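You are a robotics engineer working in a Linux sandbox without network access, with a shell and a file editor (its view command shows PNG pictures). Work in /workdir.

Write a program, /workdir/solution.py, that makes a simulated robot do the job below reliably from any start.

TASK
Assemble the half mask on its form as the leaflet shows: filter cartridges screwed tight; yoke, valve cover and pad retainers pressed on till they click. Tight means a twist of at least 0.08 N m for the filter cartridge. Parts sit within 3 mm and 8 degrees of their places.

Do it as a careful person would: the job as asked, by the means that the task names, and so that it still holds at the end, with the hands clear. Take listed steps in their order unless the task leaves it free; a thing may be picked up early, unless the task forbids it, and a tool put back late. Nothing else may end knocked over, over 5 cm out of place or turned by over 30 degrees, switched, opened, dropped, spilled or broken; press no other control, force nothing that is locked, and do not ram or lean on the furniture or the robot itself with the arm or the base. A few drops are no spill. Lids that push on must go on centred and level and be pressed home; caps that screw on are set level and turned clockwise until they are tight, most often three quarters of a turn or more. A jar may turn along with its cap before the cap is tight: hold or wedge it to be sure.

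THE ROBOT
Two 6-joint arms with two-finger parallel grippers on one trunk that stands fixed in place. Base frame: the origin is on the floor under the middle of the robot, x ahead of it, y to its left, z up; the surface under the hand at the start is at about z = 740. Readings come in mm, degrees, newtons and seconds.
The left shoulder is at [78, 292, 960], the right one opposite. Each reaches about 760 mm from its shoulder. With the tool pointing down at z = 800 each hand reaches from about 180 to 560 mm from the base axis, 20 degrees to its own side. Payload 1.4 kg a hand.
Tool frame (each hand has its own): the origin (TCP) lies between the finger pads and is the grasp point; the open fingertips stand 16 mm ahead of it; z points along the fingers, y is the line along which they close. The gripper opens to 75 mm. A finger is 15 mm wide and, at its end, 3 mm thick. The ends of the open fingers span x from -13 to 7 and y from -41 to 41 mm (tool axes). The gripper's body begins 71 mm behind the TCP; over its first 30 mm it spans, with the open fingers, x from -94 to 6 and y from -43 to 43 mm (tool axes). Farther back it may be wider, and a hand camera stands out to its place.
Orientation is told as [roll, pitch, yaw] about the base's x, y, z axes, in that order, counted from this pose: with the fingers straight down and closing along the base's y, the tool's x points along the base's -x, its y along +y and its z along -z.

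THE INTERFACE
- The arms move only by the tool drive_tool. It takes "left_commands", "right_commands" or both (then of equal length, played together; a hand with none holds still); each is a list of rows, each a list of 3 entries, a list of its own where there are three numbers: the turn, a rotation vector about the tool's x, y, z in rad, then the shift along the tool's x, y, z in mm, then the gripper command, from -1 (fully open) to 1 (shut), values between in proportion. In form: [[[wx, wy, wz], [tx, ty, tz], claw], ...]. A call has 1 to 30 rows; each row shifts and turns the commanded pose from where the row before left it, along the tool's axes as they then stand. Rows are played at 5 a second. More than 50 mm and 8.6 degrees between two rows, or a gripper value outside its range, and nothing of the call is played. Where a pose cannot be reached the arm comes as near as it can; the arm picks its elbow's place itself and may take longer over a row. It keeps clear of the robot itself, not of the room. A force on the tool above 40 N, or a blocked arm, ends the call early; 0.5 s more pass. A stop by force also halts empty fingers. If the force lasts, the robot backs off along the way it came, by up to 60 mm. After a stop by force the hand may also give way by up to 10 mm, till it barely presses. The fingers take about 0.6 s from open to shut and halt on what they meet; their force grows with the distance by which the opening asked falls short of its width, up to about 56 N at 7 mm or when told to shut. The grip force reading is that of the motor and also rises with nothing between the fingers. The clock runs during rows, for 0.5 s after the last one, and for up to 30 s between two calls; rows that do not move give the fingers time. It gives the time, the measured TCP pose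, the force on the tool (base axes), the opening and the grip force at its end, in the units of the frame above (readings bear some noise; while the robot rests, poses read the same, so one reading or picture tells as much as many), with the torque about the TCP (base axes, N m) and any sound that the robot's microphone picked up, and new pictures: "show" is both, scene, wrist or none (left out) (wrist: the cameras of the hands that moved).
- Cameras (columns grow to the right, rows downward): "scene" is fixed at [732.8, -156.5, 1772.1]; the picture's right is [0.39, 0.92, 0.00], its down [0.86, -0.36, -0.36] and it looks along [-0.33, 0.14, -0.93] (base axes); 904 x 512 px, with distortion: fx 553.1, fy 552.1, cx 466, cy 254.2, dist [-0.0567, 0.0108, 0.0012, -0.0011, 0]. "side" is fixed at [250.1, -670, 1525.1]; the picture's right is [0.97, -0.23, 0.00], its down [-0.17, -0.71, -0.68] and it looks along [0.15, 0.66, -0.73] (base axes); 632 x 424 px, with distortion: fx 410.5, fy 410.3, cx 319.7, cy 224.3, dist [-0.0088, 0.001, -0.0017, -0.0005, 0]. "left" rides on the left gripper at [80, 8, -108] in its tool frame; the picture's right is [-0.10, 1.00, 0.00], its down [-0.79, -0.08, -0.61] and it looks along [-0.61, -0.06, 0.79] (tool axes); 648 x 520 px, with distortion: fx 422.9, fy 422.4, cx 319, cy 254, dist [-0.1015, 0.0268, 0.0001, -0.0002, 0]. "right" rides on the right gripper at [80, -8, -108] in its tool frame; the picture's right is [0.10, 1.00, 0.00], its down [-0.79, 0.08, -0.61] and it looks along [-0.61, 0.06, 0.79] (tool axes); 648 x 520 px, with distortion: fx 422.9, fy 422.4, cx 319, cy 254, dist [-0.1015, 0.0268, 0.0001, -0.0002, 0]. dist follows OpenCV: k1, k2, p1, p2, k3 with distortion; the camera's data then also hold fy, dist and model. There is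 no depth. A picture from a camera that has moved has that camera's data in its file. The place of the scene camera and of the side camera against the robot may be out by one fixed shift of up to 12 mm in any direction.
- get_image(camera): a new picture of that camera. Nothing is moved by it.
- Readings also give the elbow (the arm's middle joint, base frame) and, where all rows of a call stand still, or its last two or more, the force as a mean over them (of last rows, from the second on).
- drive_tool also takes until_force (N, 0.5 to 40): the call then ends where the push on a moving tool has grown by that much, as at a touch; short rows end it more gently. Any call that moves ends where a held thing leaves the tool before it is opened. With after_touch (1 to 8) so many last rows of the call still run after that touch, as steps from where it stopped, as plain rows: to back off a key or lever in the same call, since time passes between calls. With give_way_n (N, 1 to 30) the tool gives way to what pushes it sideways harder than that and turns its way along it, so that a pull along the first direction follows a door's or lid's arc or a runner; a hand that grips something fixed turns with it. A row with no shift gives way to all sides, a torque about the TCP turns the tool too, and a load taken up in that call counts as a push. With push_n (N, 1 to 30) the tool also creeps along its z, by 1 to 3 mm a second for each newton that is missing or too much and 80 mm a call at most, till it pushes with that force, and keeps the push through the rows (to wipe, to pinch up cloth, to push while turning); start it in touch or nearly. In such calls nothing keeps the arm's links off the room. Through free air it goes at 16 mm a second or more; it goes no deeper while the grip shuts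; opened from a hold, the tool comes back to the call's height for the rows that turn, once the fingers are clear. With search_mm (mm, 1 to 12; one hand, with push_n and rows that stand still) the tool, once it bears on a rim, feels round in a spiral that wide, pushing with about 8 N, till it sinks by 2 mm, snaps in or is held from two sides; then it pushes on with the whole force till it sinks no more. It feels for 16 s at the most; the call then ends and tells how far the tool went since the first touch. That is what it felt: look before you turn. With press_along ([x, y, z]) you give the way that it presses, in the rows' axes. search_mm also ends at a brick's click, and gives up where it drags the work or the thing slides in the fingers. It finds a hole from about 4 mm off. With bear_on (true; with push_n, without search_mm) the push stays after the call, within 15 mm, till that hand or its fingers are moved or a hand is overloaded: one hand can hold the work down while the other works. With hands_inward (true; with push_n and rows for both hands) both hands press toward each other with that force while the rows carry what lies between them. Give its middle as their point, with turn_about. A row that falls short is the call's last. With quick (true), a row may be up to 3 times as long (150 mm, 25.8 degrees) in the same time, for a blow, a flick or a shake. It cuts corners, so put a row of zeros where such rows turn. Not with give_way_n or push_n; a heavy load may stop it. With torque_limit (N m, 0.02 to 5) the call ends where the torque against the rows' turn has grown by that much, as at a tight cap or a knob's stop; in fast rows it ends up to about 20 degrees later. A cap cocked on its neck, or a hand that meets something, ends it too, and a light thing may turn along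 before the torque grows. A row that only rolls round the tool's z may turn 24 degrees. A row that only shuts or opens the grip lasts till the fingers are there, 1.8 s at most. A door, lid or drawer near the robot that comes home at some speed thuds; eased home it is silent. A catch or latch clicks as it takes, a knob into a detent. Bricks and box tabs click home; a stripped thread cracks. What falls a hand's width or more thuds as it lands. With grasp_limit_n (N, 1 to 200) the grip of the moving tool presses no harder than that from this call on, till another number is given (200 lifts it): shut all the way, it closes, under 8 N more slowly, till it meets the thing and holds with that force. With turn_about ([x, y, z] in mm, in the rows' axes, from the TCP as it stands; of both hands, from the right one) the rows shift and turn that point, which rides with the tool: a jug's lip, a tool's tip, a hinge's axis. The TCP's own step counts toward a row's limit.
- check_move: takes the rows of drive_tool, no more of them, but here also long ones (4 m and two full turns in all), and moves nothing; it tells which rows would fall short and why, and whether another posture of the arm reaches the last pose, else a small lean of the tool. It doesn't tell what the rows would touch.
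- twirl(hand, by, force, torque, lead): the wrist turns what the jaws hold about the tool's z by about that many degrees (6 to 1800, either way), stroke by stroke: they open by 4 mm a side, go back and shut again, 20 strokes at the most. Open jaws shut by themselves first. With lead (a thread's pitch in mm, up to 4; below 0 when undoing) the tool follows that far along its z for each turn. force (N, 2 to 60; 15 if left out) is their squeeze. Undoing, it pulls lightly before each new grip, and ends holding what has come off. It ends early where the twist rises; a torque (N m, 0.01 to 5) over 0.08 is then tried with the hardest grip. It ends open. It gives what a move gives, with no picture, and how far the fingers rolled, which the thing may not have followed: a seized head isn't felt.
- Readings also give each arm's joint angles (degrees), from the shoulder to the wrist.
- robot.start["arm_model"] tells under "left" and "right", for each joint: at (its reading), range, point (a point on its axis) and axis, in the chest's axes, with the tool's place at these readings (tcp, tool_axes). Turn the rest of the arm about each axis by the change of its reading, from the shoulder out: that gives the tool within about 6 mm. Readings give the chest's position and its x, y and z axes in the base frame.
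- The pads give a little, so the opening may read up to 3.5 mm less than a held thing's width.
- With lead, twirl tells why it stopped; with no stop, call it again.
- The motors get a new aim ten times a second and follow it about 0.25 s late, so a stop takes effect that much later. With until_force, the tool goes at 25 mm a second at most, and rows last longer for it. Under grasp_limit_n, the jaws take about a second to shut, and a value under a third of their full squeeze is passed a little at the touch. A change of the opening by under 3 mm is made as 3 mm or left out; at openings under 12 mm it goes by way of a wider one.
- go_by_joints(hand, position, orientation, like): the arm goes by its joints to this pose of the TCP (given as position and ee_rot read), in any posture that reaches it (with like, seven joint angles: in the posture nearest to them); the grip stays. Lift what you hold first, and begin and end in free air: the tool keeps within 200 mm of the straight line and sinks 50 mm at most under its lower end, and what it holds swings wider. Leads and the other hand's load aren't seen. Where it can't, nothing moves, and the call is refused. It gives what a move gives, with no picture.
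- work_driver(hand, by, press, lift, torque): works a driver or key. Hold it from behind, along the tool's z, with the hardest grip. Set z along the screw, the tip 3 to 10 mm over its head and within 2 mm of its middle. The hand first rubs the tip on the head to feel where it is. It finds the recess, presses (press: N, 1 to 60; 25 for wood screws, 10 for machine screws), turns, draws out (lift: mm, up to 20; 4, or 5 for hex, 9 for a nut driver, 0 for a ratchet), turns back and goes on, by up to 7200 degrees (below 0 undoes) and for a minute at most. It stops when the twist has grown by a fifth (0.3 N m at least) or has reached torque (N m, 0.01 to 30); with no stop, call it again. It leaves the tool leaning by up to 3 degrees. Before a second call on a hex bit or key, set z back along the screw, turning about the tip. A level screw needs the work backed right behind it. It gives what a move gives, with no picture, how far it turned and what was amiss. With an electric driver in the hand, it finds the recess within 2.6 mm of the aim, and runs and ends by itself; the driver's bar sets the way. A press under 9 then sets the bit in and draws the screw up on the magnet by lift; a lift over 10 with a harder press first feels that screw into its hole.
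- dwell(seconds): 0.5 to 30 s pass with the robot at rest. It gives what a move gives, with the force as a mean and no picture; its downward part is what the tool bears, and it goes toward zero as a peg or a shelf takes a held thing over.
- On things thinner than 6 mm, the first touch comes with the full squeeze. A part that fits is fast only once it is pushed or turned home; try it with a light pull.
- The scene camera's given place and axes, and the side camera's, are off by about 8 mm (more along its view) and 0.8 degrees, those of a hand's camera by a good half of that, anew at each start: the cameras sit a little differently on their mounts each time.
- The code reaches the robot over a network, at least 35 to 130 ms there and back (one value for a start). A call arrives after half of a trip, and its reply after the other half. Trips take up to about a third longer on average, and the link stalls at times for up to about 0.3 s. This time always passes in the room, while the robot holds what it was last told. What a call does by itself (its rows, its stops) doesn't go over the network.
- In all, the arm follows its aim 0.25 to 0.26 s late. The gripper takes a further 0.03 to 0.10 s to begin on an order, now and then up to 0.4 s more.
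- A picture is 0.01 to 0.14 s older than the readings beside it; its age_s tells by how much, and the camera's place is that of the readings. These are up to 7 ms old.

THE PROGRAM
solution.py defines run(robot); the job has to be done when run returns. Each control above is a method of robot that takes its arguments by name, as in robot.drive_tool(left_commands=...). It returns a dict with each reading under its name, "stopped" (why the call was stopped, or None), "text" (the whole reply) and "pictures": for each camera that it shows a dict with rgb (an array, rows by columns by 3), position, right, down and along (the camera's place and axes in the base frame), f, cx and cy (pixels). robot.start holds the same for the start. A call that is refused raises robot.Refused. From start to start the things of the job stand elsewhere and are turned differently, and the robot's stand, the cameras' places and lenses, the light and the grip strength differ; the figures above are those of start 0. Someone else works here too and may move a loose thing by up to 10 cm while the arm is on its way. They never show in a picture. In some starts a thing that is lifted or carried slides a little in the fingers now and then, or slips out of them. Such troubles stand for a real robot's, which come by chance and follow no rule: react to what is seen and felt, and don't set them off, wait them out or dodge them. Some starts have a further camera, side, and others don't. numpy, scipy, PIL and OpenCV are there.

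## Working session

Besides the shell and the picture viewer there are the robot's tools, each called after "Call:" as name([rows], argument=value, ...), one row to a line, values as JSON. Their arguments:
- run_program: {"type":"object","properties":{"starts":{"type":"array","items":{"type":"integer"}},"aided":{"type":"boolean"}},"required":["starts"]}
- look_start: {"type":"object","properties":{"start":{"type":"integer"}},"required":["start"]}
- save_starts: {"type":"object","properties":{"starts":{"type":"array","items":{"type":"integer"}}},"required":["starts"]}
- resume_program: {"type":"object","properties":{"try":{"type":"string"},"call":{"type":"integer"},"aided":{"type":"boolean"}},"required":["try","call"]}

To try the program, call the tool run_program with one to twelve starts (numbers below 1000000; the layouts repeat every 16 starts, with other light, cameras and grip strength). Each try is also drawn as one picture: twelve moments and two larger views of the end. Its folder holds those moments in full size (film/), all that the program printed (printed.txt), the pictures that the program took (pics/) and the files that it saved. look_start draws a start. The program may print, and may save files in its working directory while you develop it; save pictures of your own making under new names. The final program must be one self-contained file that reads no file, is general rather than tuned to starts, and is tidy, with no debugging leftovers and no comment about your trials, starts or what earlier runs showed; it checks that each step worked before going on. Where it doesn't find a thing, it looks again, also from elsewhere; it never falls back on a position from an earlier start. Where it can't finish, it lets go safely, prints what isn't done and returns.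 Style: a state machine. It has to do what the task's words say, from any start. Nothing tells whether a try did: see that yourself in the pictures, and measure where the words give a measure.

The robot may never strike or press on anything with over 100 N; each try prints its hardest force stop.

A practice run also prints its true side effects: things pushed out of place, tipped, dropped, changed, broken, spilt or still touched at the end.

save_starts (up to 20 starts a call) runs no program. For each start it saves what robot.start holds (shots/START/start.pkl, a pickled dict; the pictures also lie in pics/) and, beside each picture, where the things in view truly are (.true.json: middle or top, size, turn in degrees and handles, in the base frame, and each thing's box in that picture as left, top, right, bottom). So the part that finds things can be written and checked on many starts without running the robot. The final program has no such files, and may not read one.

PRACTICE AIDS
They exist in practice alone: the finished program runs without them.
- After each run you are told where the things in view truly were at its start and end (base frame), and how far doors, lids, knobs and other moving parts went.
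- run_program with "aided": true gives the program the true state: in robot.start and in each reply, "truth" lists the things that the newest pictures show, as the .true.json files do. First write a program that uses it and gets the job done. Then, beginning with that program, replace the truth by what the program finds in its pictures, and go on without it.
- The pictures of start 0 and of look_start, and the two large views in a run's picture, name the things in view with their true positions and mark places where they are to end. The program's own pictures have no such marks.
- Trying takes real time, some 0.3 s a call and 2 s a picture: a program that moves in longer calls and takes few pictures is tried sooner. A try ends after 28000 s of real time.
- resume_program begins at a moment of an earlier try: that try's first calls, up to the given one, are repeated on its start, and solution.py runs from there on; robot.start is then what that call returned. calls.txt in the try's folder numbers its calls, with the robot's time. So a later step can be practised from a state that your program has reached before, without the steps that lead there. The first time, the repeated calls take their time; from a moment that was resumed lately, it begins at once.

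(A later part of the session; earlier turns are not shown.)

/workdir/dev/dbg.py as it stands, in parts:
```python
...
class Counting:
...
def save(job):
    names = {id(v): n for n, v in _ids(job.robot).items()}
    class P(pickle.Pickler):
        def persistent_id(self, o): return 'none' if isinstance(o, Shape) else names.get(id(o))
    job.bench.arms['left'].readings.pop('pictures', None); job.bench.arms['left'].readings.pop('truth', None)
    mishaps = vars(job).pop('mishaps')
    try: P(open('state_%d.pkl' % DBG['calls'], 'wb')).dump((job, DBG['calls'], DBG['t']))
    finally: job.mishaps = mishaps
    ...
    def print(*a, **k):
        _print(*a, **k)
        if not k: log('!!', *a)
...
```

Call:
run_program(starts=[293,294,295,296,297,298,299,300,301,302,303,304], aided=false)

```text
start 293: the program ran to its end; ended at 1151 s after 766 calls; force stops 0; side effects: none; picture: runs/080_start293/film.png
truly, at the start (base frame, mm): mask facepiece middle [326.0, 177.0, 773.0], turned -85.0 degrees; inlet valve middle [362.0, 288.0, 748.0], turned 16.0 degrees; inlet valve middle [475.0, 474.0, 748.0], turned -10.0 degrees; outlet valve middle [266.0, 282.0, 748.0], turned 108.0 degrees; dust pad middle [441.0, 37.0, 745.0], turned -65.0 degrees; dust pad middle [491.0, -53.0, 745.0], turned 95.0 degrees; valve cover middle [630.0, 423.0, 752.0], turned -81.0 degrees; strap yoke middle [540.0, 315.0, 746.0], turned 8.0 degrees; filter cartridge middle [618.0, 11.0, 758.0], turned -122.0 degrees; pad retainer middle [422.0, -255.0, 747.0], turned -45.0 degrees; filter cartridge middle [328.0, 55.0, 758.0], turned 41.0 degrees; pad retainer middle [566.0, -236.0, 747.0], turned 31.0 degrees; yellow wedge middle [493.0, -409.0, 753.0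], turned 180.0 degrees; red wedge middle [475.0, -522.0, 753.0], turned -3.0 degrees; red wedge middle [590.0, -409.0, 753.0], turned 0.0 degrees; yellow wedge middle [493.0, -635.0, 753.0], turned -177.0 degrees
truly, at the end (base frame, mm): mask facepiece middle [554.0, 179.0, 783.0], turned -91.0 degrees; inlet valve middle [557.0, 140.0, 820.0], turned 2.0 degrees; inlet valve middle [556.0, 220.0, 820.0], turned -43.0 degrees; outlet valve middle [515.0, 180.0, 820.0], turned 146.0 degrees; dust pad middle [556.0, 220.0, 844.0], turned -41.0 degrees; dust pad middle [556.0, 140.0, 844.0], turned 105.0 degrees; valve cover middle [514.0, 180.0, 821.0], turned -114.0 degrees; strap yoke middle [595.0, 179.0, 808.0], turned -89.0 degrees; filter cartridge middle [556.0, 139.0, 826.0], turned 82.0 degrees; pad retainer middle [556.0, 139.0, 845.0], turned 24.0 degrees; filter cartridge middle [557.0, 219.0, 826.0], turned -91.0 degrees; pad retainer middle [557.0, 219.0, 845.0], turned 112.0 degrees; yellow wedge middle [493.0, -409.0, 753.0], turned 180.0 degrees; red wedge middle [475.0, -522.0, 753.0], turned -3.0 degrees; yellow wedge middle [493.0, -635.0, 753.0], turned -177.0 degrees; red wedge middle [590.0, -409.0, 753.0], turned 0.0 degrees

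start 294: the program ran to its end; ended at 1118 s after 760 calls; force stops 0; side effects: none; picture: runs/080_start294/film.png
truly, at the start (base frame, mm): mask facepiece middle [584.0, 98.0, 773.0], turned -93.0 degrees; inlet valve middle [474.0, 23.0, 748.0], turned 118.0 degrees; inlet valve middle [416.0, 12.0, 748.0], turned -50.0 degrees; outlet valve middle [517.0, 232.0, 748.0], turned 135.0 degrees; dust pad middle [379.0, -85.0, 745.0], turned 36.0 degrees; dust pad middle [336.0, -224.0, 745.0], turned -86.0 degrees; valve cover middle [344.0, -3.0, 752.0], turned 90.0 degrees; strap yoke middle [325.0, 112.0, 746.0], turned -60.0 degrees; filter cartridge middle [470.0, -255.0, 758.0], turned -6.0 degrees; pad retainer middle [241.0, -309.0, 747.0], turned 74.0 degrees; filter cartridge middle [478.0, -375.0, 758.0], turned 152.0 degrees; pad retainer middle [597.0, -337.0, 747.0], turned 102.0 degrees
truly, at the end (base frame, mm): mask facepiece middle [554.0, -120.0, 783.0], turned -91.0 degrees; inlet valve middle [555.0, -160.0, 820.0], turned 96.0 degrees; inlet valve middle [557.0, -80.0, 820.0], turned -66.0 degrees; outlet valve middle [513.0, -119.0, 820.0], turned 91.0 degrees; dust pad middle [558.0, -80.0, 844.0], turned 34.0 degrees; dust pad middle [555.0, -159.0, 844.0], turned -88.0 degrees; valve cover middle [514.0, -119.0, 821.0], turned 65.0 degrees; strap yoke middle [595.0, -121.0, 808.0], turned -91.0 degrees; filter cartridge middle [555.0, -160.0, 826.0], turned 155.0 degrees; pad retainer middle [555.0, -160.0, 845.0], turned 180.0 degrees; filter cartridge middle [557.0, -80.0, 826.0], turned 7.0 degrees; pad retainer middle [557.0, -80.0, 845.0], turned 127.0 degrees

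start 295: the program ran to its end; ended at 1261 s after 796 calls; force stops 0; side effects: none; picture: runs/080_start295/film.png
truly, at the start (base frame, mm): mask facepiece middle [614.0, 17.0, 773.0], turned 180.0 degrees; inlet valve middle [453.0, 62.0, 748.0], turned -72.0 degrees; inlet valve middle [404.0, -163.0, 748.0], turned -98.0 degrees; outlet valve middle [460.0, 116.0, 748.0], turned -98.0 degrees; dust pad middle [378.0, -573.0, 745.0], turned 83.0 degrees; dust pad middle [476.0, -323.0, 745.0], turned 143.0 degrees; valve cover middle [387.0, 79.0, 752.0], turned -154.0 degrees; strap yoke middle [710.0, 213.0, 746.0], turned 143.0 degrees; filter cartridge middle [431.0, -15.0, 758.0], turned -99.0 degrees; pad retainer middle [395.0, -411.0, 747.0], turned 106.0 degrees; filter cartridge middle [388.0, -266.0, 758.0], turned 74.0 degrees; pad retainer middle [653.0, -435.0, 747.0], turned 107.0 degrees
truly, at the end (base frame, mm): mask facepiece middle [554.0, -170.0, 783.0], turned -91.0 degrees; inlet valve middle [555.0, -211.0, 820.0], turned -108.0 degrees; inlet valve middle [557.0, -131.0, 820.0], turned -98.0 degrees; outlet valve middle [515.0, -169.0, 820.0], turned -132.0 degrees; dust pad middle [558.0, -130.0, 844.0], turned 145.0 degrees; dust pad middle [554.0, -210.0, 844.0], turned 158.0 degrees; valve cover middle [514.0, -169.0, 821.0], turned 169.0 degrees; strap yoke middle [595.0, -171.0, 808.0], turned 88.0 degrees; filter cartridge middle [557.0, -130.0, 826.0], turned 59.0 degrees; pad retainer middle [557.0, -130.0, 845.0], turned 141.0 degrees; filter cartridge middle [555.0, -210.0, 826.0], turned -108.0 degrees; pad retainer middle [555.0, -210.0, 845.0], turned 134.0 degrees
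FETCH: the fingers met the yoke badly, at 19 mm

start 296: the program ran to its end; ended at 1552 s after 965 calls; force stops 0; side effects: none; picture: runs/080_start296/film.png
truly, at the start (base frame, mm): mask facepiece middle [717.0, 336.0, 773.0], turned 65.0 degrees; inlet valve middle [597.0, 337.0, 748.0], turned 170.0 degrees; inlet valve middle [557.0, -199.0, 748.0], turned -86.0 degrees; outlet valve middle [520.0, 314.0, 748.0], turned 155.0 degrees; dust pad middle [486.0, -162.0, 745.0], turned -86.0 degrees; dust pad middle [337.0, -211.0, 745.0], turned 47.0 degrees; valve cover middle [532.0, 428.0, 752.0], turned -58.0 degrees; strap yoke middle [228.0, 97.0, 746.0], turned -140.0 degrees; filter cartridge middle [392.0, -98.0, 758.0], turned -154.0 degrees; pad retainer middle [418.0, -362.0, 747.0], turned 50.0 degrees; filter cartridge middle [375.0, -3.0, 758.0], turned -35.0 degrees; pad retainer middle [716.0, -327.0, 747.0], turned -121.0 degrees; yellow wedge middle [493.0, -609.0, 753.0], turned 180.0 degrees; red wedge middle [590.0, -609.0, 753.0], turned 0.0 degrees; red wedge middle [475.0, -722.0, 753.0], turned -3.0 degrees
truly, at the end (base frame, mm): mask facepiece middle [554.0, -20.0, 783.0], turned -91.0 degrees; inlet valve middle [558.0, 19.0, 820.0], turned 135.0 degrees; inlet valve middle [556.0, -60.0, 820.0], turned -68.0 degrees; outlet valve middle [515.0, -20.0, 820.0], turned 123.0 degrees; dust pad middle [556.0, -60.0, 844.0], turned -82.0 degrees; dust pad middle [557.0, 19.0, 844.0], turned 80.0 degrees; valve cover middle [514.0, -20.0, 821.0], turned -105.0 degrees; strap yoke middle [595.0, -21.0, 808.0], turned -91.0 degrees; filter cartridge middle [555.0, -60.0, 826.0], turned 0.0 degrees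; pad retainer middle [557.0, 20.0, 845.0], turned 86.0 degrees; filter cartridge middle [557.0, 20.0, 826.0], turned 119.0 degrees; pad retainer middle [555.0, -60.0, 845.0], turned -82.0 degrees; yellow wedge middle [493.0, -609.0, 753.0], turned 180.0 degrees
OFFER: the retainer slipped out of the fingers

start 297: the program ran to its end; ended at 1335 s after 901 calls; force stops 0; side effects: none; picture: runs/080_start297/film.png
truly, at the start (base frame, mm): mask facepiece middle [576.0, 127.0, 773.0], turned -68.0 degrees; inlet valve middle [415.0, 144.0, 748.0], turned -125.0 degrees; inlet valve middle [480.0, 15.0, 748.0], turned -25.0 degrees; outlet valve middle [540.0, 243.0, 748.0], turned -43.0 degrees; dust pad middle [637.0, -426.0, 745.0], turned -122.0 degrees; dust pad middle [410.0, -184.0, 745.0], turned -63.0 degrees; valve cover middle [451.0, 266.0, 752.0], turned 53.0 degrees; strap yoke middle [569.0, 324.0, 746.0], turned 25.0 degrees; filter cartridge middle [345.0, -32.0, 758.0], turned 30.0 degrees; pad retainer middle [612.0, -332.0, 747.0], turned -14.0 degrees; filter cartridge middle [461.0, -284.0, 758.0], turned 167.0 degrees; pad retainer middle [501.0, -478.0, 747.0], turned 121.0 degrees; yellow wedge middle [493.0, -709.0, 753.0], turned 180.0 degrees
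truly, at the end (base frame, mm): mask facepiece middle [554.0, -121.0, 783.0], turned -91.0 degrees; inlet valve middle [555.0, -161.0, 820.0], turned -159.0 degrees; inlet valve middle [557.0, -81.0, 820.0], turned -34.0 degrees; outlet valve middle [515.0, -120.0, 820.0], turned -76.0 degrees; dust pad middle [555.0, -161.0, 844.0], turned -97.0 degrees; dust pad middle [556.0, -81.0, 844.0], turned -61.0 degrees; valve cover middle [514.0, -120.0, 821.0], turned 18.0 degrees; strap yoke middle [595.0, -121.0, 808.0], turned -90.0 degrees; filter cartridge middle [556.0, -161.0, 826.0], turned 175.0 degrees; pad retainer middle [556.0, -161.0, 845.0], turned 0.0 degrees; filter cartridge middle [557.0, -81.0, 826.0], turned 7.0 degrees; pad retainer middle [557.0, -81.0, 845.0], turned 168.0 degrees
FETCH: the yoke is not where it was

start 298: the program ran to its end; ended at 1325 s after 890 calls; force stops 0; side effects: none; picture: runs/080_start298/film.png
truly, at the start (base frame, mm): mask facepiece middle [548.0, 155.0, 773.0], turned 33.0 degrees; inlet valve middle [468.0, 276.0, 748.0], turned -82.0 degrees; inlet valve middle [350.0, -117.0, 748.0], turned 149.0 degrees; outlet valve middle [413.0, 226.0, 748.0], turned -16.0 degrees; dust pad middle [664.0, -327.0, 745.0], turned -9.0 degrees; dust pad middle [437.0, -296.0, 745.0], turned 98.0 degrees; valve cover middle [333.0, 145.0, 752.0], turned -115.0 degrees; strap yoke middle [623.0, 300.0, 746.0], turned -36.0 degrees; filter cartridge middle [438.0, -179.0, 758.0], turned -155.0 degrees; pad retainer middle [431.0, -397.0, 747.0], turned 144.0 degrees; filter cartridge middle [438.0, -76.0, 758.0], turned 24.0 degrees; pad retainer middle [451.0, -537.0, 747.0], turned 179.0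 degrees
truly, at the end (base frame, mm): mask facepiece middle [554.0, -70.0, 783.0], turned -91.0 degrees; inlet valve middle [556.0, -110.0, 820.0], turned -147.0 degrees; inlet valve middle [557.0, -30.0, 820.0], turned 143.0 degrees; outlet valve middle [515.0, -70.0, 820.0], turned -43.0 degrees; dust pad middle [556.0, -110.0, 844.0], turned 11.0 degrees; dust pad middle [557.0, -31.0, 844.0], turned 130.0 degrees; valve cover middle [514.0, -69.0, 821.0], turned -151.0 degrees; strap yoke middle [595.0, -71.0, 808.0], turned -91.0 degrees; filter cartridge middle [557.0, -30.0, 826.0], turned 30.0 degrees; pad retainer middle [556.0, -110.0, 845.0], turned 179.0 degrees; filter cartridge middle [556.0, -110.0, 826.0], turned -156.0 degrees; pad retainer middle [557.0, -30.0, 845.0], turned -114.0 degrees; yellow wedge middle [493.0, -659.0, 753.0], turned 180.0 degrees

start 299: the program ran to its end; ended at 1348 s after 898 calls; force stops 0; side effects: none; picture: runs/080_start299/film.png
truly, at the start (base frame, mm): mask facepiece middle [697.0, 179.0, 773.0], turned 113.0 degrees; inlet valve middle [464.0, 195.0, 748.0], turned 40.0 degrees; inlet valve middle [630.0, 49.0, 748.0], turned -33.0 degrees; outlet valve middle [475.0, -31.0, 748.0], turned -152.0 degrees; dust pad middle [378.0, -490.0, 745.0], turned -99.0 degrees; dust pad middle [677.0, -515.0, 745.0], turned -138.0 degrees; valve cover middle [370.0, -96.0, 752.0], turned -88.0 degrees; strap yoke middle [448.0, 79.0, 746.0], turned 14.0 degrees; filter cartridge middle [369.0, -586.0, 758.0], turned -81.0 degrees; pad retainer middle [400.0, -281.0, 747.0], turned 78.0 degrees; filter cartridge middle [517.0, -492.0, 758.0], turned -83.0 degrees; pad retainer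 middle [543.0, -342.0, 747.0], turned 27.0 degrees
truly, at the end (base frame, mm): mask facepiece middle [554.0, -170.0, 783.0], turned -91.0 degrees; inlet valve middle [555.0, -210.0, 820.0], turned -11.0 degrees; inlet valve middle [557.0, -131.0, 820.0], turned -82.0 degrees; outlet valve middle [514.0, -170.0, 820.0], turned -173.0 degrees; dust pad middle [557.0, -131.0, 844.0], turned -57.0 degrees; dust pad middle [555.0, -210.0, 844.0], turned -159.0 degrees; valve cover middle [514.0, -169.0, 821.0], turned -111.0 degrees; strap yoke middle [595.0, -171.0, 808.0], turned 90.0 degrees; filter cartridge middle [557.0, -130.0, 826.0], turned 153.0 degrees; pad retainer middle [555.0, -210.0, 845.0], turned 83.0 degrees; filter cartridge middle [555.0, -210.0, 826.0], turned 116.0 degrees; pad retainer middle [557.0, -130.0, 845.0], turned 47.0 degrees

start 300: the program ran to its end; ended at 1429 s after 928 calls; force stops 0; side effects: none; picture: runs/080_start300/film.png
truly, at the start (base frame, mm): mask facepiece middle [552.0, 253.0, 773.0], turned -40.0 degrees; inlet valve middle [388.0, 46.0, 748.0], turned 1.0 degrees; inlet valve middle [426.0, -7.0, 748.0], turned 156.0 degrees; outlet valve middle [329.0, 108.0, 748.0], turned 18.0 degrees; dust pad middle [688.0, -478.0, 745.0], turned -120.0 degrees; dust pad middle [654.0, -345.0, 745.0], turned -113.0 degrees; valve cover middle [462.0, 119.0, 752.0], turned -8.0 degrees; strap yoke middle [604.0, 414.0, 746.0], turned -9.0 degrees; filter cartridge middle [606.0, -200.0, 758.0], turned 12.0 degrees; pad retainer middle [501.0, -189.0, 747.0], turned -158.0 degrees; filter cartridge middle [309.0, -245.0, 758.0], turned -3.0 degrees; pad retainer middle [573.0, -333.0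, 747.0], turned -176.0 degrees; yellow wedge middle [493.0, -609.0, 753.0], turned 180.0 degrees; red wedge middle [475.0, -722.0, 753.0], turned -3.0 degrees; red wedge middle [590.0, -609.0, 753.0], turned 0.0 degrees
truly, at the end (base frame, mm): mask facepiece middle [554.0, -20.0, 783.0], turned -91.0 degrees; inlet valve middle [557.0, 20.0, 820.0], turned 7.0 degrees; inlet valve middle [556.0, -60.0, 820.0], turned 164.0 degrees; outlet valve middle [514.0, -20.0, 820.0], turned -10.0 degrees; dust pad middle [556.0, -59.0, 844.0], turned -74.0 degrees; dust pad middle [556.0, 20.0, 844.0], turned -39.0 degrees; valve cover middle [514.0, -19.0, 821.0], turned -17.0 degrees; strap yoke middle [595.0, -20.0, 808.0], turned -91.0 degrees; filter cartridge middle [556.0, 20.0, 826.0], turned -145.0 degrees; pad retainer middle [555.0, -60.0, 845.0], turned -153.0 degrees; filter cartridge middle [555.0, -60.0, 826.0], turned 95.0 degrees; pad retainer middle [556.0, 20.0, 845.0], turned -141.0 degrees; yellow wedge middle [493.0, -609.0, 753.0], turned 180.0 degrees
FETCH: the cartridge is not where it was
OFFER: a pose is out of reach

start 301: the program ran to its end; ended at 1324 s after 882 calls; force stops 0; side effects: none; picture: runs/080_start301/film.png
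truly, at the start (base frame, mm): mask facepiece middle [603.0, 138.0, 773.0], turned 111.0 degrees; inlet valve middle [397.0, 167.0, 748.0], turned -103.0 degrees; inlet valve middle [299.0, 114.0, 748.0], turned 46.0 degrees; outlet valve middle [569.0, 252.0, 748.0], turned 147.0 degrees; dust pad middle [366.0, -353.0, 745.0], turned -71.0 degrees; dust pad middle [470.0, -385.0, 745.0], turned 20.0 degrees; valve cover middle [501.0, 351.0, 752.0], turned -120.0 degrees; strap yoke middle [463.0, 45.0, 746.0], turned -118.0 degrees; filter cartridge middle [465.0, -238.0, 758.0], turned -53.0 degrees; pad retainer middle [308.0, -182.0, 747.0], turned 152.0 degrees; filter cartridge middle [375.0, -34.0, 758.0], turned 165.0 degrees; pad retainer middle [624.0, -316.0, 747.0], turned 80.0 degrees
truly, at the end (base frame, mm): mask facepiece middle [554.0, -70.0, 783.0], turned -91.0 degrees; inlet valve middle [555.0, -110.0, 820.0], turned -145.0 degrees; inlet valve middle [557.0, -31.0, 820.0], turned 11.0 degrees; outlet valve middle [514.0, -69.0, 820.0], turned 122.0 degrees; dust pad middle [555.0, -110.0, 844.0], turned -46.0 degrees; dust pad middle [558.0, -30.0, 844.0], turned 57.0 degrees; valve cover middle [514.0, -69.0, 821.0], turned -169.0 degrees; strap yoke middle [595.0, -71.0, 808.0], turned -91.0 degrees; filter cartridge middle [555.0, -110.0, 826.0], turned 124.0 degrees; pad retainer middle [555.0, -110.0, 845.0], turned 140.0 degrees; filter cartridge middle [557.0, -30.0, 826.0], turned -28.0 degrees; pad retainer middle [557.0, -30.0, 845.0], turned 100.0 degrees; yellow wedge middle [493.0, -659.0, 753.0], turned 180.0 degrees
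FETCH: the cartridge slipped out of the fingers

start 302: the program ran to its end; ended at 1319 s after 882 calls; force stops 0; side effects: none; picture: runs/080_start302/film.png
truly, at the start (base frame, mm): mask facepiece middle [381.0, 169.0, 773.0], turned -22.0 degrees; inlet valve middle [516.0, 225.0, 748.0], turned -171.0 degrees; inlet valve middle [560.0, -41.0, 748.0], turned -68.0 degrees; outlet valve middle [695.0, 475.0, 748.0], turned 32.0 degrees; dust pad middle [495.0, -74.0, 745.0], turned 173.0 degrees; dust pad middle [244.0, -157.0, 745.0], turned -17.0 degrees; valve cover middle [544.0, 394.0, 752.0], turned 111.0 degrees; strap yoke middle [533.0, 314.0, 746.0], turned -23.0 degrees; filter cartridge middle [474.0, -226.0, 758.0], turned -111.0 degrees; pad retainer middle [335.0, -117.0, 747.0], turned 58.0 degrees; filter cartridge middle [741.0, -185.0, 758.0], turned -122.0 degrees; pad retainer middle [336.0, -309.0, 747.0], turned -28.0 degrees; yellow wedge middle [493.0, -509.0, 753.0], turned 180.0 degrees; red wedge middle [475.0, -622.0, 753.0], turned -3.0 degrees; red wedge middle [590.0, -509.0, 753.0], turned 0.0 degrees; purple wedge middle [608.0, -623.0, 753.0], turned 177.0 degrees
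truly, at the end (base frame, mm): mask facepiece middle [554.0, 80.0, 783.0], turned -89.0 degrees; inlet valve middle [555.0, 119.0, 820.0], turned 180.0 degrees; inlet valve middle [557.0, 40.0, 820.0], turned -58.0 degrees; outlet valve middle [515.0, 79.0, 820.0], turned 29.0 degrees; dust pad middle [555.0, 119.0, 844.0], turned -161.0 degrees; dust pad middle [557.0, 41.0, 844.0], turned 116.0 degrees; valve cover middle [514.0, 79.0, 821.0], turned 72.0 degrees; strap yoke middle [595.0, 80.0, 808.0], turned -89.0 degrees; filter cartridge middle [557.0, 40.0, 826.0], turned 73.0 degrees; pad retainer middle [555.0, 120.0, 845.0], turned 98.0 degrees; filter cartridge middle [555.0, 120.0, 826.0], turned 144.0 degrees; pad retainer middle [557.0, 40.0, 845.0], turned -69.0 degrees; yellow wedge middle [493.0, -509.0, 753.0], turned 180.0 degrees; red wedge middle [475.0, -622.0, 753.0], turned -3.0 degrees; red wedge middle [590.0, -509.0, 753.0], turned 0.0 degrees

start 303: the program ran to its end; ended at 1378 s after 816 calls; force stops 0; side effects: none; picture: runs/080_start303/film.png
truly, at the start (base frame, mm): mask facepiece middle [318.0, -46.0, 773.0], turned 35.0 degrees; inlet valve middle [733.0, 323.0, 748.0], turned -65.0 degrees; inlet valve middle [470.0, 241.0, 748.0], turned 160.0 degrees; outlet valve middle [496.0, 116.0, 748.0], turned -102.0 degrees; dust pad middle [503.0, -476.0, 745.0], turned -107.0 degrees; dust pad middle [619.0, -178.0, 745.0], turned -67.0 degrees; valve cover middle [678.0, 16.0, 752.0], turned 29.0 degrees; strap yoke middle [370.0, 209.0, 746.0], turned 169.0 degrees; filter cartridge middle [744.0, -292.0, 758.0], turned -34.0 degrees; pad retainer middle [479.0, -184.0, 747.0], turned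 -32.0 degrees; filter cartridge middle [379.0, -254.0, 758.0], turned -136.0 degrees; pad retainer middle [415.0, -356.0, 747.0], turned -65.0 degrees; yellow wedge middle [493.0, -609.0, 753.0], turned 180.0 degrees; red wedge middle [475.0, -722.0, 753.0], turned -3.0 degrees
truly, at the end (base frame, mm): mask facepiece middle [554.0, -20.0, 783.0], turned -91.0 degrees; inlet valve middle [555.0, -59.0, 820.0], turned -138.0 degrees; inlet valve middle [557.0, 20.0, 820.0], turned 134.0 degrees; outlet valve middle [514.0, -19.0, 820.0], turned -117.0 degrees; dust pad middle [557.0, 20.0, 844.0], turned -47.0 degrees; dust pad middle [554.0, -60.0, 844.0], turned -52.0 degrees; valve cover middle [514.0, -19.0, 821.0], turned -27.0 degrees; strap yoke middle [595.0, -21.0, 808.0], turned 90.0 degrees; filter cartridge middle [555.0, -60.0, 826.0], turned 152.0 degrees; pad retainer middle [557.0, 20.0, 845.0], turned -12.0 degrees; filter cartridge middle [557.0, 20.0, 826.0], turned 71.0 degrees; pad retainer middle [555.0, -60.0, 845.0], turned -34.0 degrees; yellow wedge middle [493.0, -609.0, 753.0], turned 180.0 degrees

start 304: the program ran to its end; ended at 1204 s after 714 calls; force stops 0; side effects: none; picture: runs/080_start304/film.png
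truly, at the start (base frame, mm): mask facepiece middle [590.0, 153.0, 773.0], turned -89.0 degrees; inlet valve middle [447.0, 154.0, 748.0], turned 134.0 degrees; inlet valve middle [475.0, 327.0, 748.0], turned -105.0 degrees; outlet valve middle [601.0, 333.0, 748.0], turned -16.0 degrees; dust pad middle [479.0, -238.0, 745.0], turned -161.0 degrees; dust pad middle [655.0, -242.0, 745.0], turned -26.0 degrees; valve cover middle [478.0, 404.0, 752.0], turned -105.0 degrees; strap yoke middle [436.0, 254.0, 746.0], turned 157.0 degrees; filter cartridge middle [302.0, 35.0, 758.0], turned 129.0 degrees; pad retainer middle [370.0, -372.0, 747.0], turned -13.0 degrees; filter cartridge middle [317.0, -79.0, 758.0], turned 15.0 degrees; pad retainer middle [554.0, -184.0, 747.0], turned 179.0 degrees
truly, at the end (base frame, mm): mask facepiece middle [554.0, -20.0, 783.0], turned -91.0 degrees; inlet valve middle [555.0, -60.0, 820.0], turned 101.0 degrees; outlet valve middle [514.0, -19.0, 820.0], turned -53.0 degrees; dust pad middle [557.0, 20.0, 844.0], turned -142.0 degrees; dust pad middle [556.0, -61.0, 844.0], turned -7.0 degrees; valve cover middle [514.0, -20.0, 821.0], turned -137.0 degrees; strap yoke middle [595.0, -21.0, 808.0], turned 89.0 degrees; filter cartridge middle [557.0, 19.0, 826.0], turned -73.0 degrees; pad retainer middle [555.0, -60.0, 845.0], turned 27.0 degrees; filter cartridge middle [555.0, -60.0, 826.0], turned 160.0 degrees; pad retainer middle [557.0, 19.0, 845.0], turned -166.0 degrees; yellow wedge middle [493.0, -609.0, 753.0], turned 180.0 degrees
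FETCH: the valve cover is not where it was
```

```bash
cd /workdir/runs; for d in 080_*; do echo "== $d"; cat $d/printed.txt | head -20; done; ls 080_start304 080_start304/film; ls 080_start304/pics | wc -l; ls 080_start304/pics | tail -5
```

```text
== 080_start293
== 080_start294
== 080_start295
FETCH: the fingers met the yoke badly, at 19 mm
== 080_start296
OFFER: the retainer slipped out of the fingers
== 080_start297
FETCH: the yoke is not where it was
== 080_start298
== 080_start299
== 080_start300
FETCH: the cartridge is not where it was
OFFER: a pose is out of reach
== 080_start301
FETCH: the cartridge slipped out of the fingers
== 080_start302
== 080_start303
== 080_start304
FETCH: the valve cover is not where it was
080_start304:
calls.txt
film
film.png
pics
printed.txt
solution.py

080_start304/film:
00_0s.png
01_38s.png
02_74s.png
03_123s.png
04_200s.png
05_282s.png
06_388s.png
07_550s.png
08_727s.png
09_907s.png
10_1059s.png
11_1204s.png
296
749_right.png
752_right.json
752_right.png
768_right.json
768_right.png
```

View /workdir/runs/080_start304/film.png

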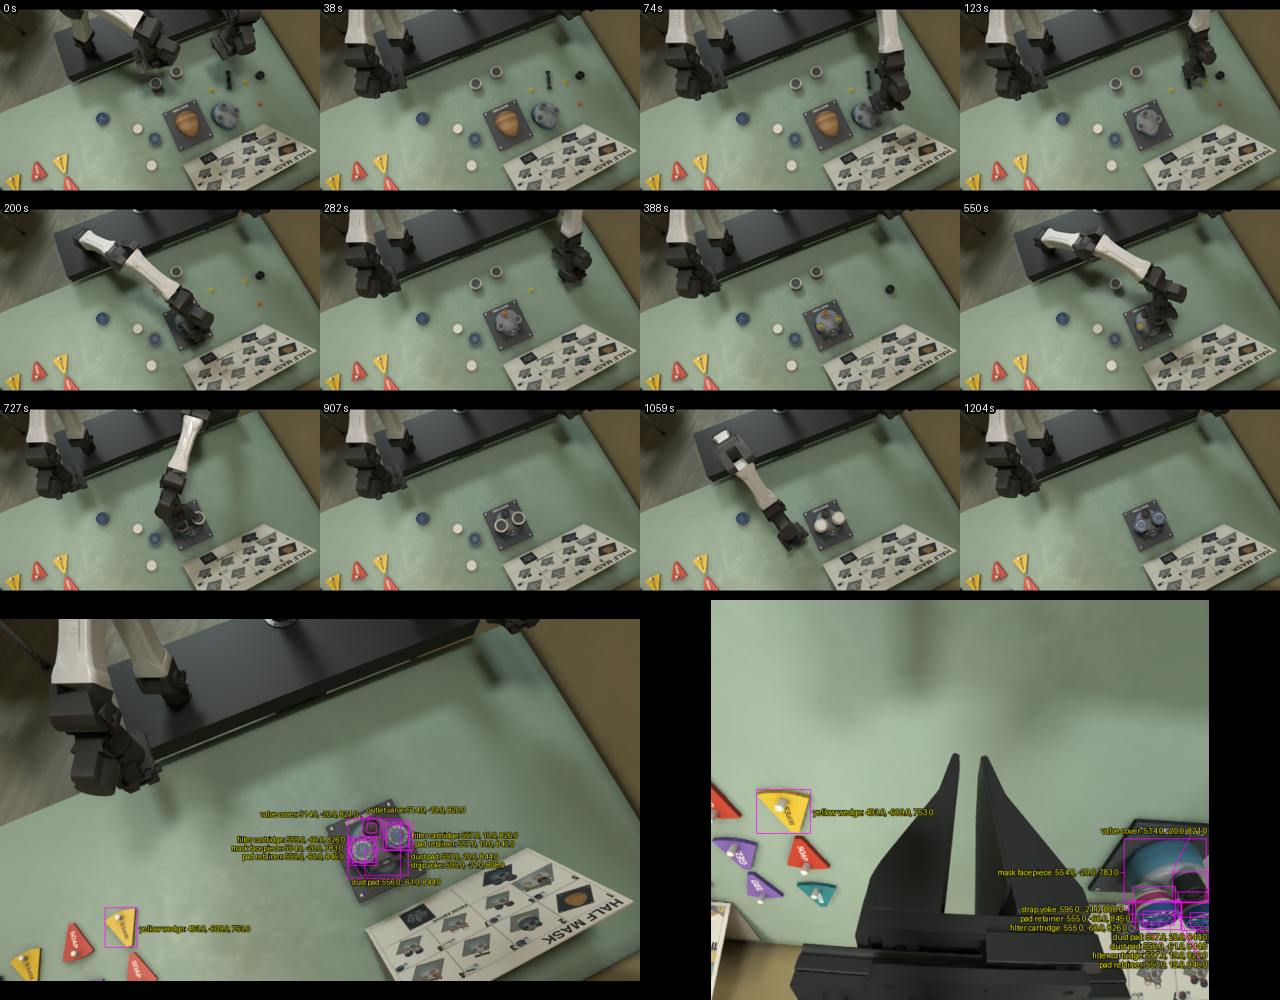

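```bash
cd /workdir/runs/080_start304; grep -n "twirl\|torque_limit" calls.txt | cut -c1-160 | head -30; ls pics | grep png | tr '\n' ' '
```

```text
000_left.png 000_right.png 000_scene.png 000_side.png 004_scene.png 008_left.png 012_left.png 016_left.png 022_right.png 026_right.png 030_right.png 033_scene.png 037_left.png 042_left.png 045_left.png 052_left.png 055_left.png 059_left.png 062_left.png 065_left.png 070_left.png 074_left.png 078_left.png 086_left.png 091_left.png 094_left.png 099_left.png 101_left.png 105_left.png 109_left.png 114_right.png 119_right.png 131_right.png 136_left.png 142_left.png 147_left.png 151_left.png 154_left.png 158_left.png 166_left.png 171_left.png 173_left.png 178_left.png 181_left.png 185_left.png 195_left.png 198_left.png 202_left.png 205_left.png 214_left.png 216_left.png 220_left.png 226_right.png 230_right.png 233_right.png 238_right.png 240_right.png 247_right.png 250_right.png 254_right.png 258_left.png 263_scene.png 266_left.png 270_left.png 274_left.png 279_left.png 281_left.png 288_left.png 290_left.png 294_left.png 299_right.png 302_right.png 314_right.png 317_right.png 321_right.png 325_right.png 329_right.png 333_right.png 336_right.png 340_right.png 343_right.png 358_right.png 370_right.png 380_right.png 393_right.png 403_right.png 415_right.png 425_right.png 428_right.png 432_right.png 436_right.png 440_right.png 444_right.png 448_right.png 453_right.png 457_right.png 462_left.png 477_left.png 491_left.png 500_left.png 512_left.png 521_left.png 533_left.png 543_left.png 552_left.png 558_right.png 563_right.png 566_right.png 575_right.png 579_right.png 581_right.png 592_right.png 595_right.png 598_right.png 602_right.png 605_right.png 609_right.png 618_right.png 621_right.png 625_right.png 627_right.png 643_right.png 645_right.png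 652_right.png 655_right.png 659_right.png 668_right.png 677_right.png 682_right.png 684_right.png 689_right.png 691_right.png 695_right.png 699_left.png 702_left.png 714_left.png 718_right.png 722_right.png 725_right.png 730_right.png 734_right.png 736_right.png 739_right.png 741_right.png 745_right.png 749_right.png 752_right.png 768_right.png 
```

```bash
cd /workdir/runs; python - <<'E'
from PIL import Image
import glob
ims=[]
for d in sorted(glob.glob('080_*')):
    f=sorted(glob.glob(d+'/film/11_*'))[0]
    im=Image.open(f).convert('RGB')
    ims.append((d,im))
print(ims[0][1].size)
from PIL import ImageDraw
W,H=452,256
out=Image.new('RGB',(W*3,H*4))
for i,(d,im) in enumerate(ims):
    t=im.resize((W,H),Image.LANCZOS); ImageDraw.Draw(t).text((4,4),d,fill=(255,255,0))
    out.paste(t,((i%3)*W,(i//3)*H))
out.save('/tmp/ends.png')
E
```

```text
(640, 400)
```

```bash
cd /workdir/runs/080_start304; python - <<'E'
from PIL import Image, ImageDraw
names=['333_right','343_right','444_right','448_right','453_right','563_right']
W,H=432,347
out=Image.new('RGB',(W*3,H*2))
for i,n in enumerate(names):
    t=Image.open('pics/'+n+'.png').convert('RGB').resize((W,H),Image.LANCZOS); ImageDraw.Draw(t).text((4,4),n,fill=(255,255,0))
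    out.paste(t,((i%3)*W,(i//3)*H))
out.save('/tmp/v.png')
E
```

```text
(no output)
```

View /tmp/v.png

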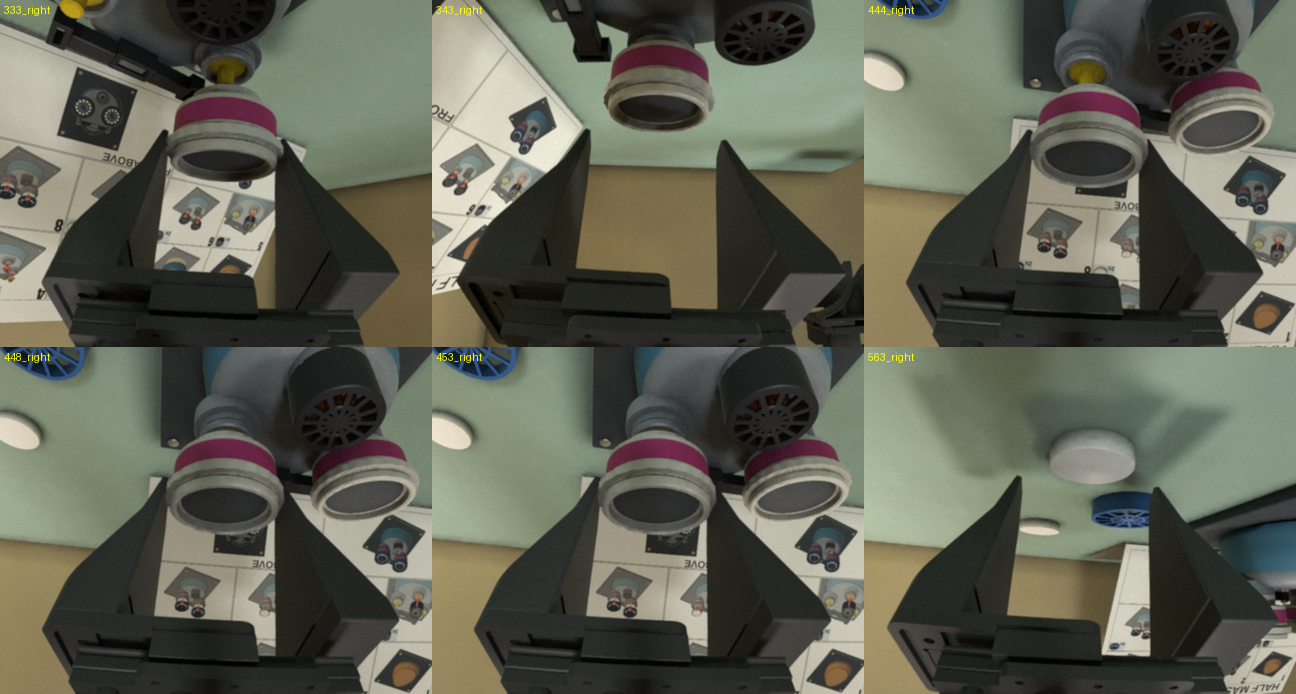

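View /tmp/ends.png

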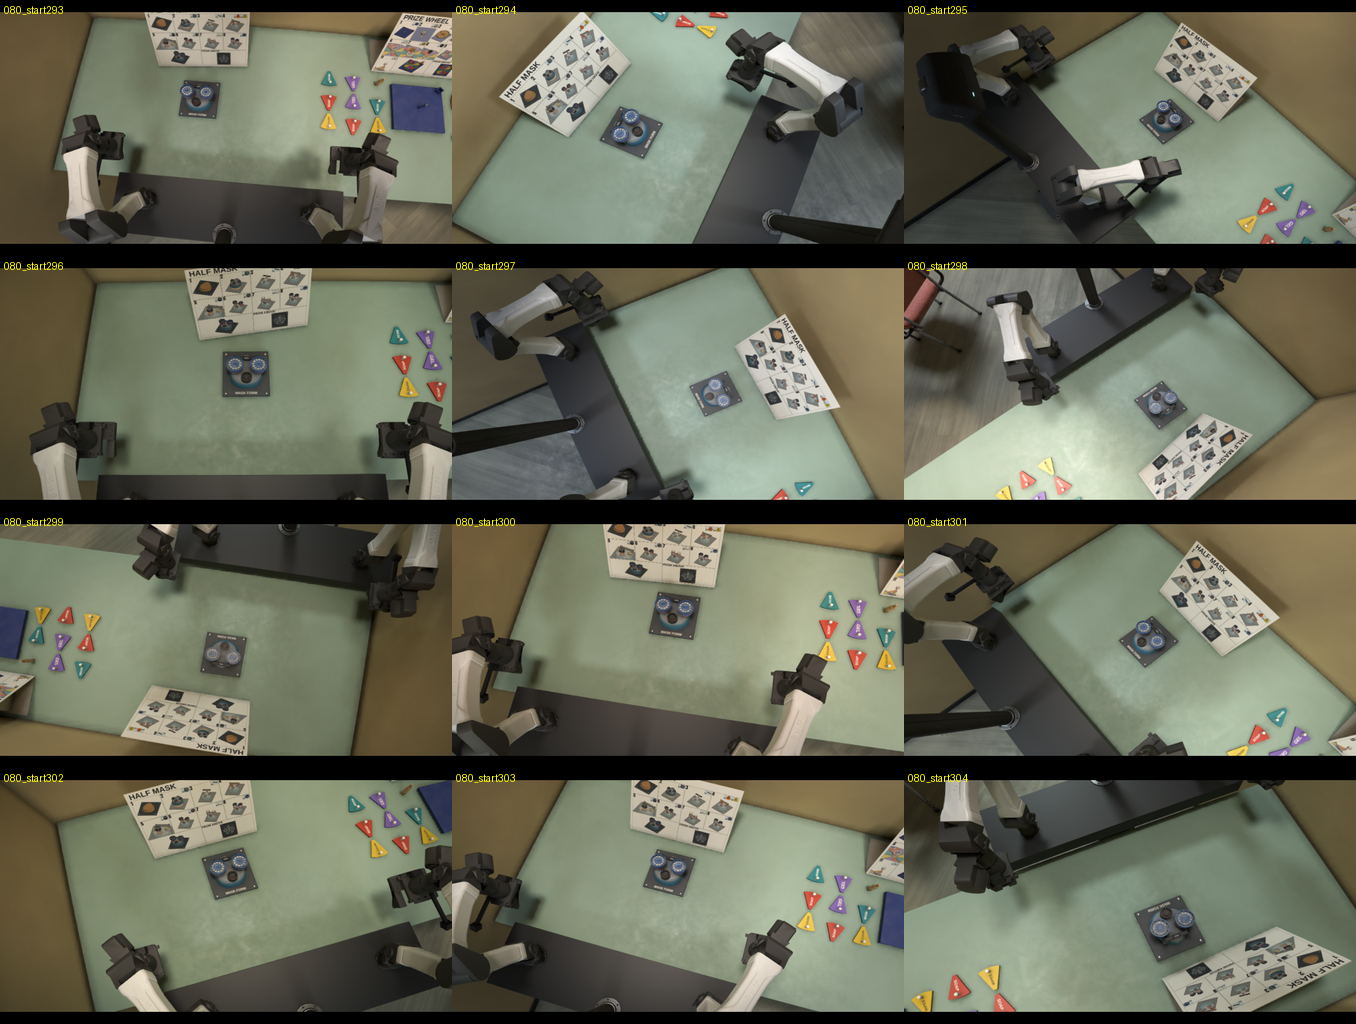

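```bash
cd /workdir; cmp solution.py runs/080_start304/solution.py && echo "same file as tried"; cp solution.py dev/bak/solution_080.py; grep -n "open(\|pickle\|truth\|imread\|imwrite\|np.load\|np.save\|\.save(" solution.py | head; grep -n -i "start [0-9]\|trial\|debug\|earlier run" solution.py | head; grep -n "^import\|^from" solution.py; grep -n "print(" solution.py; sed -n 340,350p runs/080_start304/calls.txt | cut -c1-220; sed -n 1,25p solution.py
```

```text
same file as tried
14:import collections
15:import enum
16:import itertools
18:import cv2
19:import numpy as np
20:from scipy import ndimage
21:from scipy.spatial.transform import Rotation
1633:                print(f"A look is left out: {trouble}")
2065:            print(f"{self.state.name}: {trouble}")
2380:        print(f"The {seat.kind.name} is not on its seat.")
2495:                print(f"Not done: the {seat.kind.name} is not fitted.")
2503:                print(f"The {arm.hand} hand stays where it is: {trouble}")
340 581.7 s go_by_joints
341 582.5 s go_by_joints
342 583.4 s go_by_joints
343 584.2 s go_by_joints
344 585.1 s go_by_joints
345 587.1 s drive_tool
346 588.5 s drive_tool
347 595.2 s drive_tool
348 596.6 s drive_tool
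349 598.1 s drive_tool
350 603.7 s drive_tool
"""Assembles the half mask on its form, in the leaflet's order.

The scene camera finds the parts by their colours. Near a part or a seat, edge models are fitted to a hand camera's
picture; these fits steer the hand, and also calibrate the joints, whose readings are a few degrees out.
`Job` is the state machine; for each seat in turn it goes

    CHOOSE -> FETCH -> OFFER -> INSPECT -> (PRESS | SCREW) -> CHOOSE

by way of STAGE for a better grip, DRAG for a part beyond reach, HUNT for one that is lost, and RETAKE for one
that lies askew. An overturned facepiece is righted from hand to hand, through PRESENT and RELEASE.
A step that fails leads through RECOVER to a new SURVEY. Lengths are in mm, angles in degrees.
"""

import collections
import enum
import itertools

import cv2
import numpy as np
from scipy import ndimage
from scipy.spatial.transform import Rotation

# ---------------------------------------------------------------- rigid poses (4 x 4, mm)

X, Y, Z = np.eye(3)
```

```bash
cd /workdir; grep -n "torque_limit\|click\|TIGHT" solution.py | head -40; for d in runs/080_*; do echo "$d $(grep -ci 'click' $d/calls.txt) $(grep -ci 'torque\|twist' $d/calls.txt) $(grep -ci 'thud' $d/calls.txt)"; done
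```

```text
2055:        self.arm, self.thing, self.carry, self.clicked = None, None, None, False
2152:                self.clicked = "snap" in self.arm.heard
2338:        self.clicked = "snap" in arm.heard
2396:        """Push with the fingertips, ever harder, till the part clicks. A second attempt ends in a short, hard push."""
2421:            if stop or "snap" in arm.heard or self.clicked and force > 12:
2426:        self.clicked |= "snap" in arm.heard
2427:        if not self.clicked or not self.seated(2.2):
2428:            raise Trouble(f"the {seat.kind.name} did not click home")
2450:            stop = arm.work([(at(azimuth), -4 * Z) for azimuth in azimuths], point, torque_limit=0.25)
runs/080_start293 0 0 0
runs/080_start294 0 0 0
runs/080_start295 0 0 0
runs/080_start296 0 0 0
runs/080_start297 0 0 0
runs/080_start298 0 0 0
runs/080_start299 0 0 0
runs/080_start300 0 0 0
runs/080_start301 0 0 0
runs/080_start302 0 0 0
runs/080_start303 0 0 0
runs/080_start304 0 0 0
```

```bash
cd /workdir; sed -n 2432,2510p solution.py
```

```text
    def screw(self):
        """Turn a cartridge clockwise, stroke by stroke, till the twist stops the hand twice at the same place."""
        bench, seat = self.bench, self.seat
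        part = seat.part
        arm, tilt, first, last = plan_strokes(bench, part)
        self.arm, home = bench.use(arm), part.kind.grip(0, 0, 0, tilt)
        point = apply(inv(home), 28 * Z)

        def at(azimuth):
            return upright(part.place[:3, 3], azimuth) @ home

        def stroke():
            start = yaw_of(arm.seen_tool() @ inv(home))
            arm.grip(0, grasp_limit_n=12)
            if abs(arm.width - part.kind.widths[0] + 1.5) > 5:
                raise Trouble("the fingers did not meet the cartridge")
            azimuths = start + (last - start) * eased(int(abs(last - start) / 3.6) + 1)
            arm.work([(at(start), -Z * force) for force in (2, 4)], point)
            stop = arm.work([(at(azimuth), -4 * Z) for azimuth in azimuths], point, torque_limit=0.25)
            end = yaw_of(arm.seen_tool() @ inv(home))
            if not stop:
                arm.work([(at(end), -Z * force) for force in (2, 0)], point)
            arm.grip(68)
            back = end + (first - end) * eased(int(abs(first - end) / 6) + 2)
            arm.follow(joints_for(arm.hand, inv(arm.drift) @ np.array([at(azimuth) for azimuth in back])))
            return start - end, stop

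        arm.grip(68)
        bench.approach(arm, at(first), 28)
        turned_by, stops = 0.0, 0
        while stops < 2:
            part.loosen(0.5, 1)
            if not bench.see(arm, arm.view(), part) or turned_by > 1300:
                raise Trouble("the cartridge does not draw down its thread")
            arm.settle(at(first), within=1.0, level=2.0, tries=3)
            angle, stop = stroke()
            turned_by, stops = turned_by + angle, (stops + 1 if angle < 25 else 1) if stop else 0
        arm.move(raised(arm.seen_tool(), 28), speed=6)
        if not self.seated(2.0):
            raise Trouble("the cartridge is stuck over its seat")
        seat.done = True
        return State.CHOOSE

    # ---- troubles and the end

    def recover(self):
        """Back off; a part that is still in a hand goes down on the table."""
        bench = self.bench
        if self.arm and not self.arm.load:
            self.arm.grip(min(75, self.arm.width + 12))
            bench.back_off(self.arm)
        for arm in bench.arms.values():
            if arm.load:
                self.arm, self.carry = bench.use(arm), Carry()
                bench.back_off(arm)
                if arm.load.kind is BOWL:
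                    bench.all(FACEPIECE)[0].state = "missing"
                return State.STAGE
        return State.SURVEY

    def finish(self):
        for seat in self.seats:
            if not seat.done:
                print(f"Not done: the {seat.kind.name} is not fitted.")
        for arm in self.bench.arms.values():
            try:
                if arm.load:
                    arm.let_go(12)
                self.bench.back_off(arm)
                self.bench.park(arm)
            except self.mishaps as trouble:
                print(f"The {arm.hand} hand stays where it is: {trouble}")
        return State.END


def run(robot):
    job = Job(robot)
    while job.state is not State.END:
        job.step()
```

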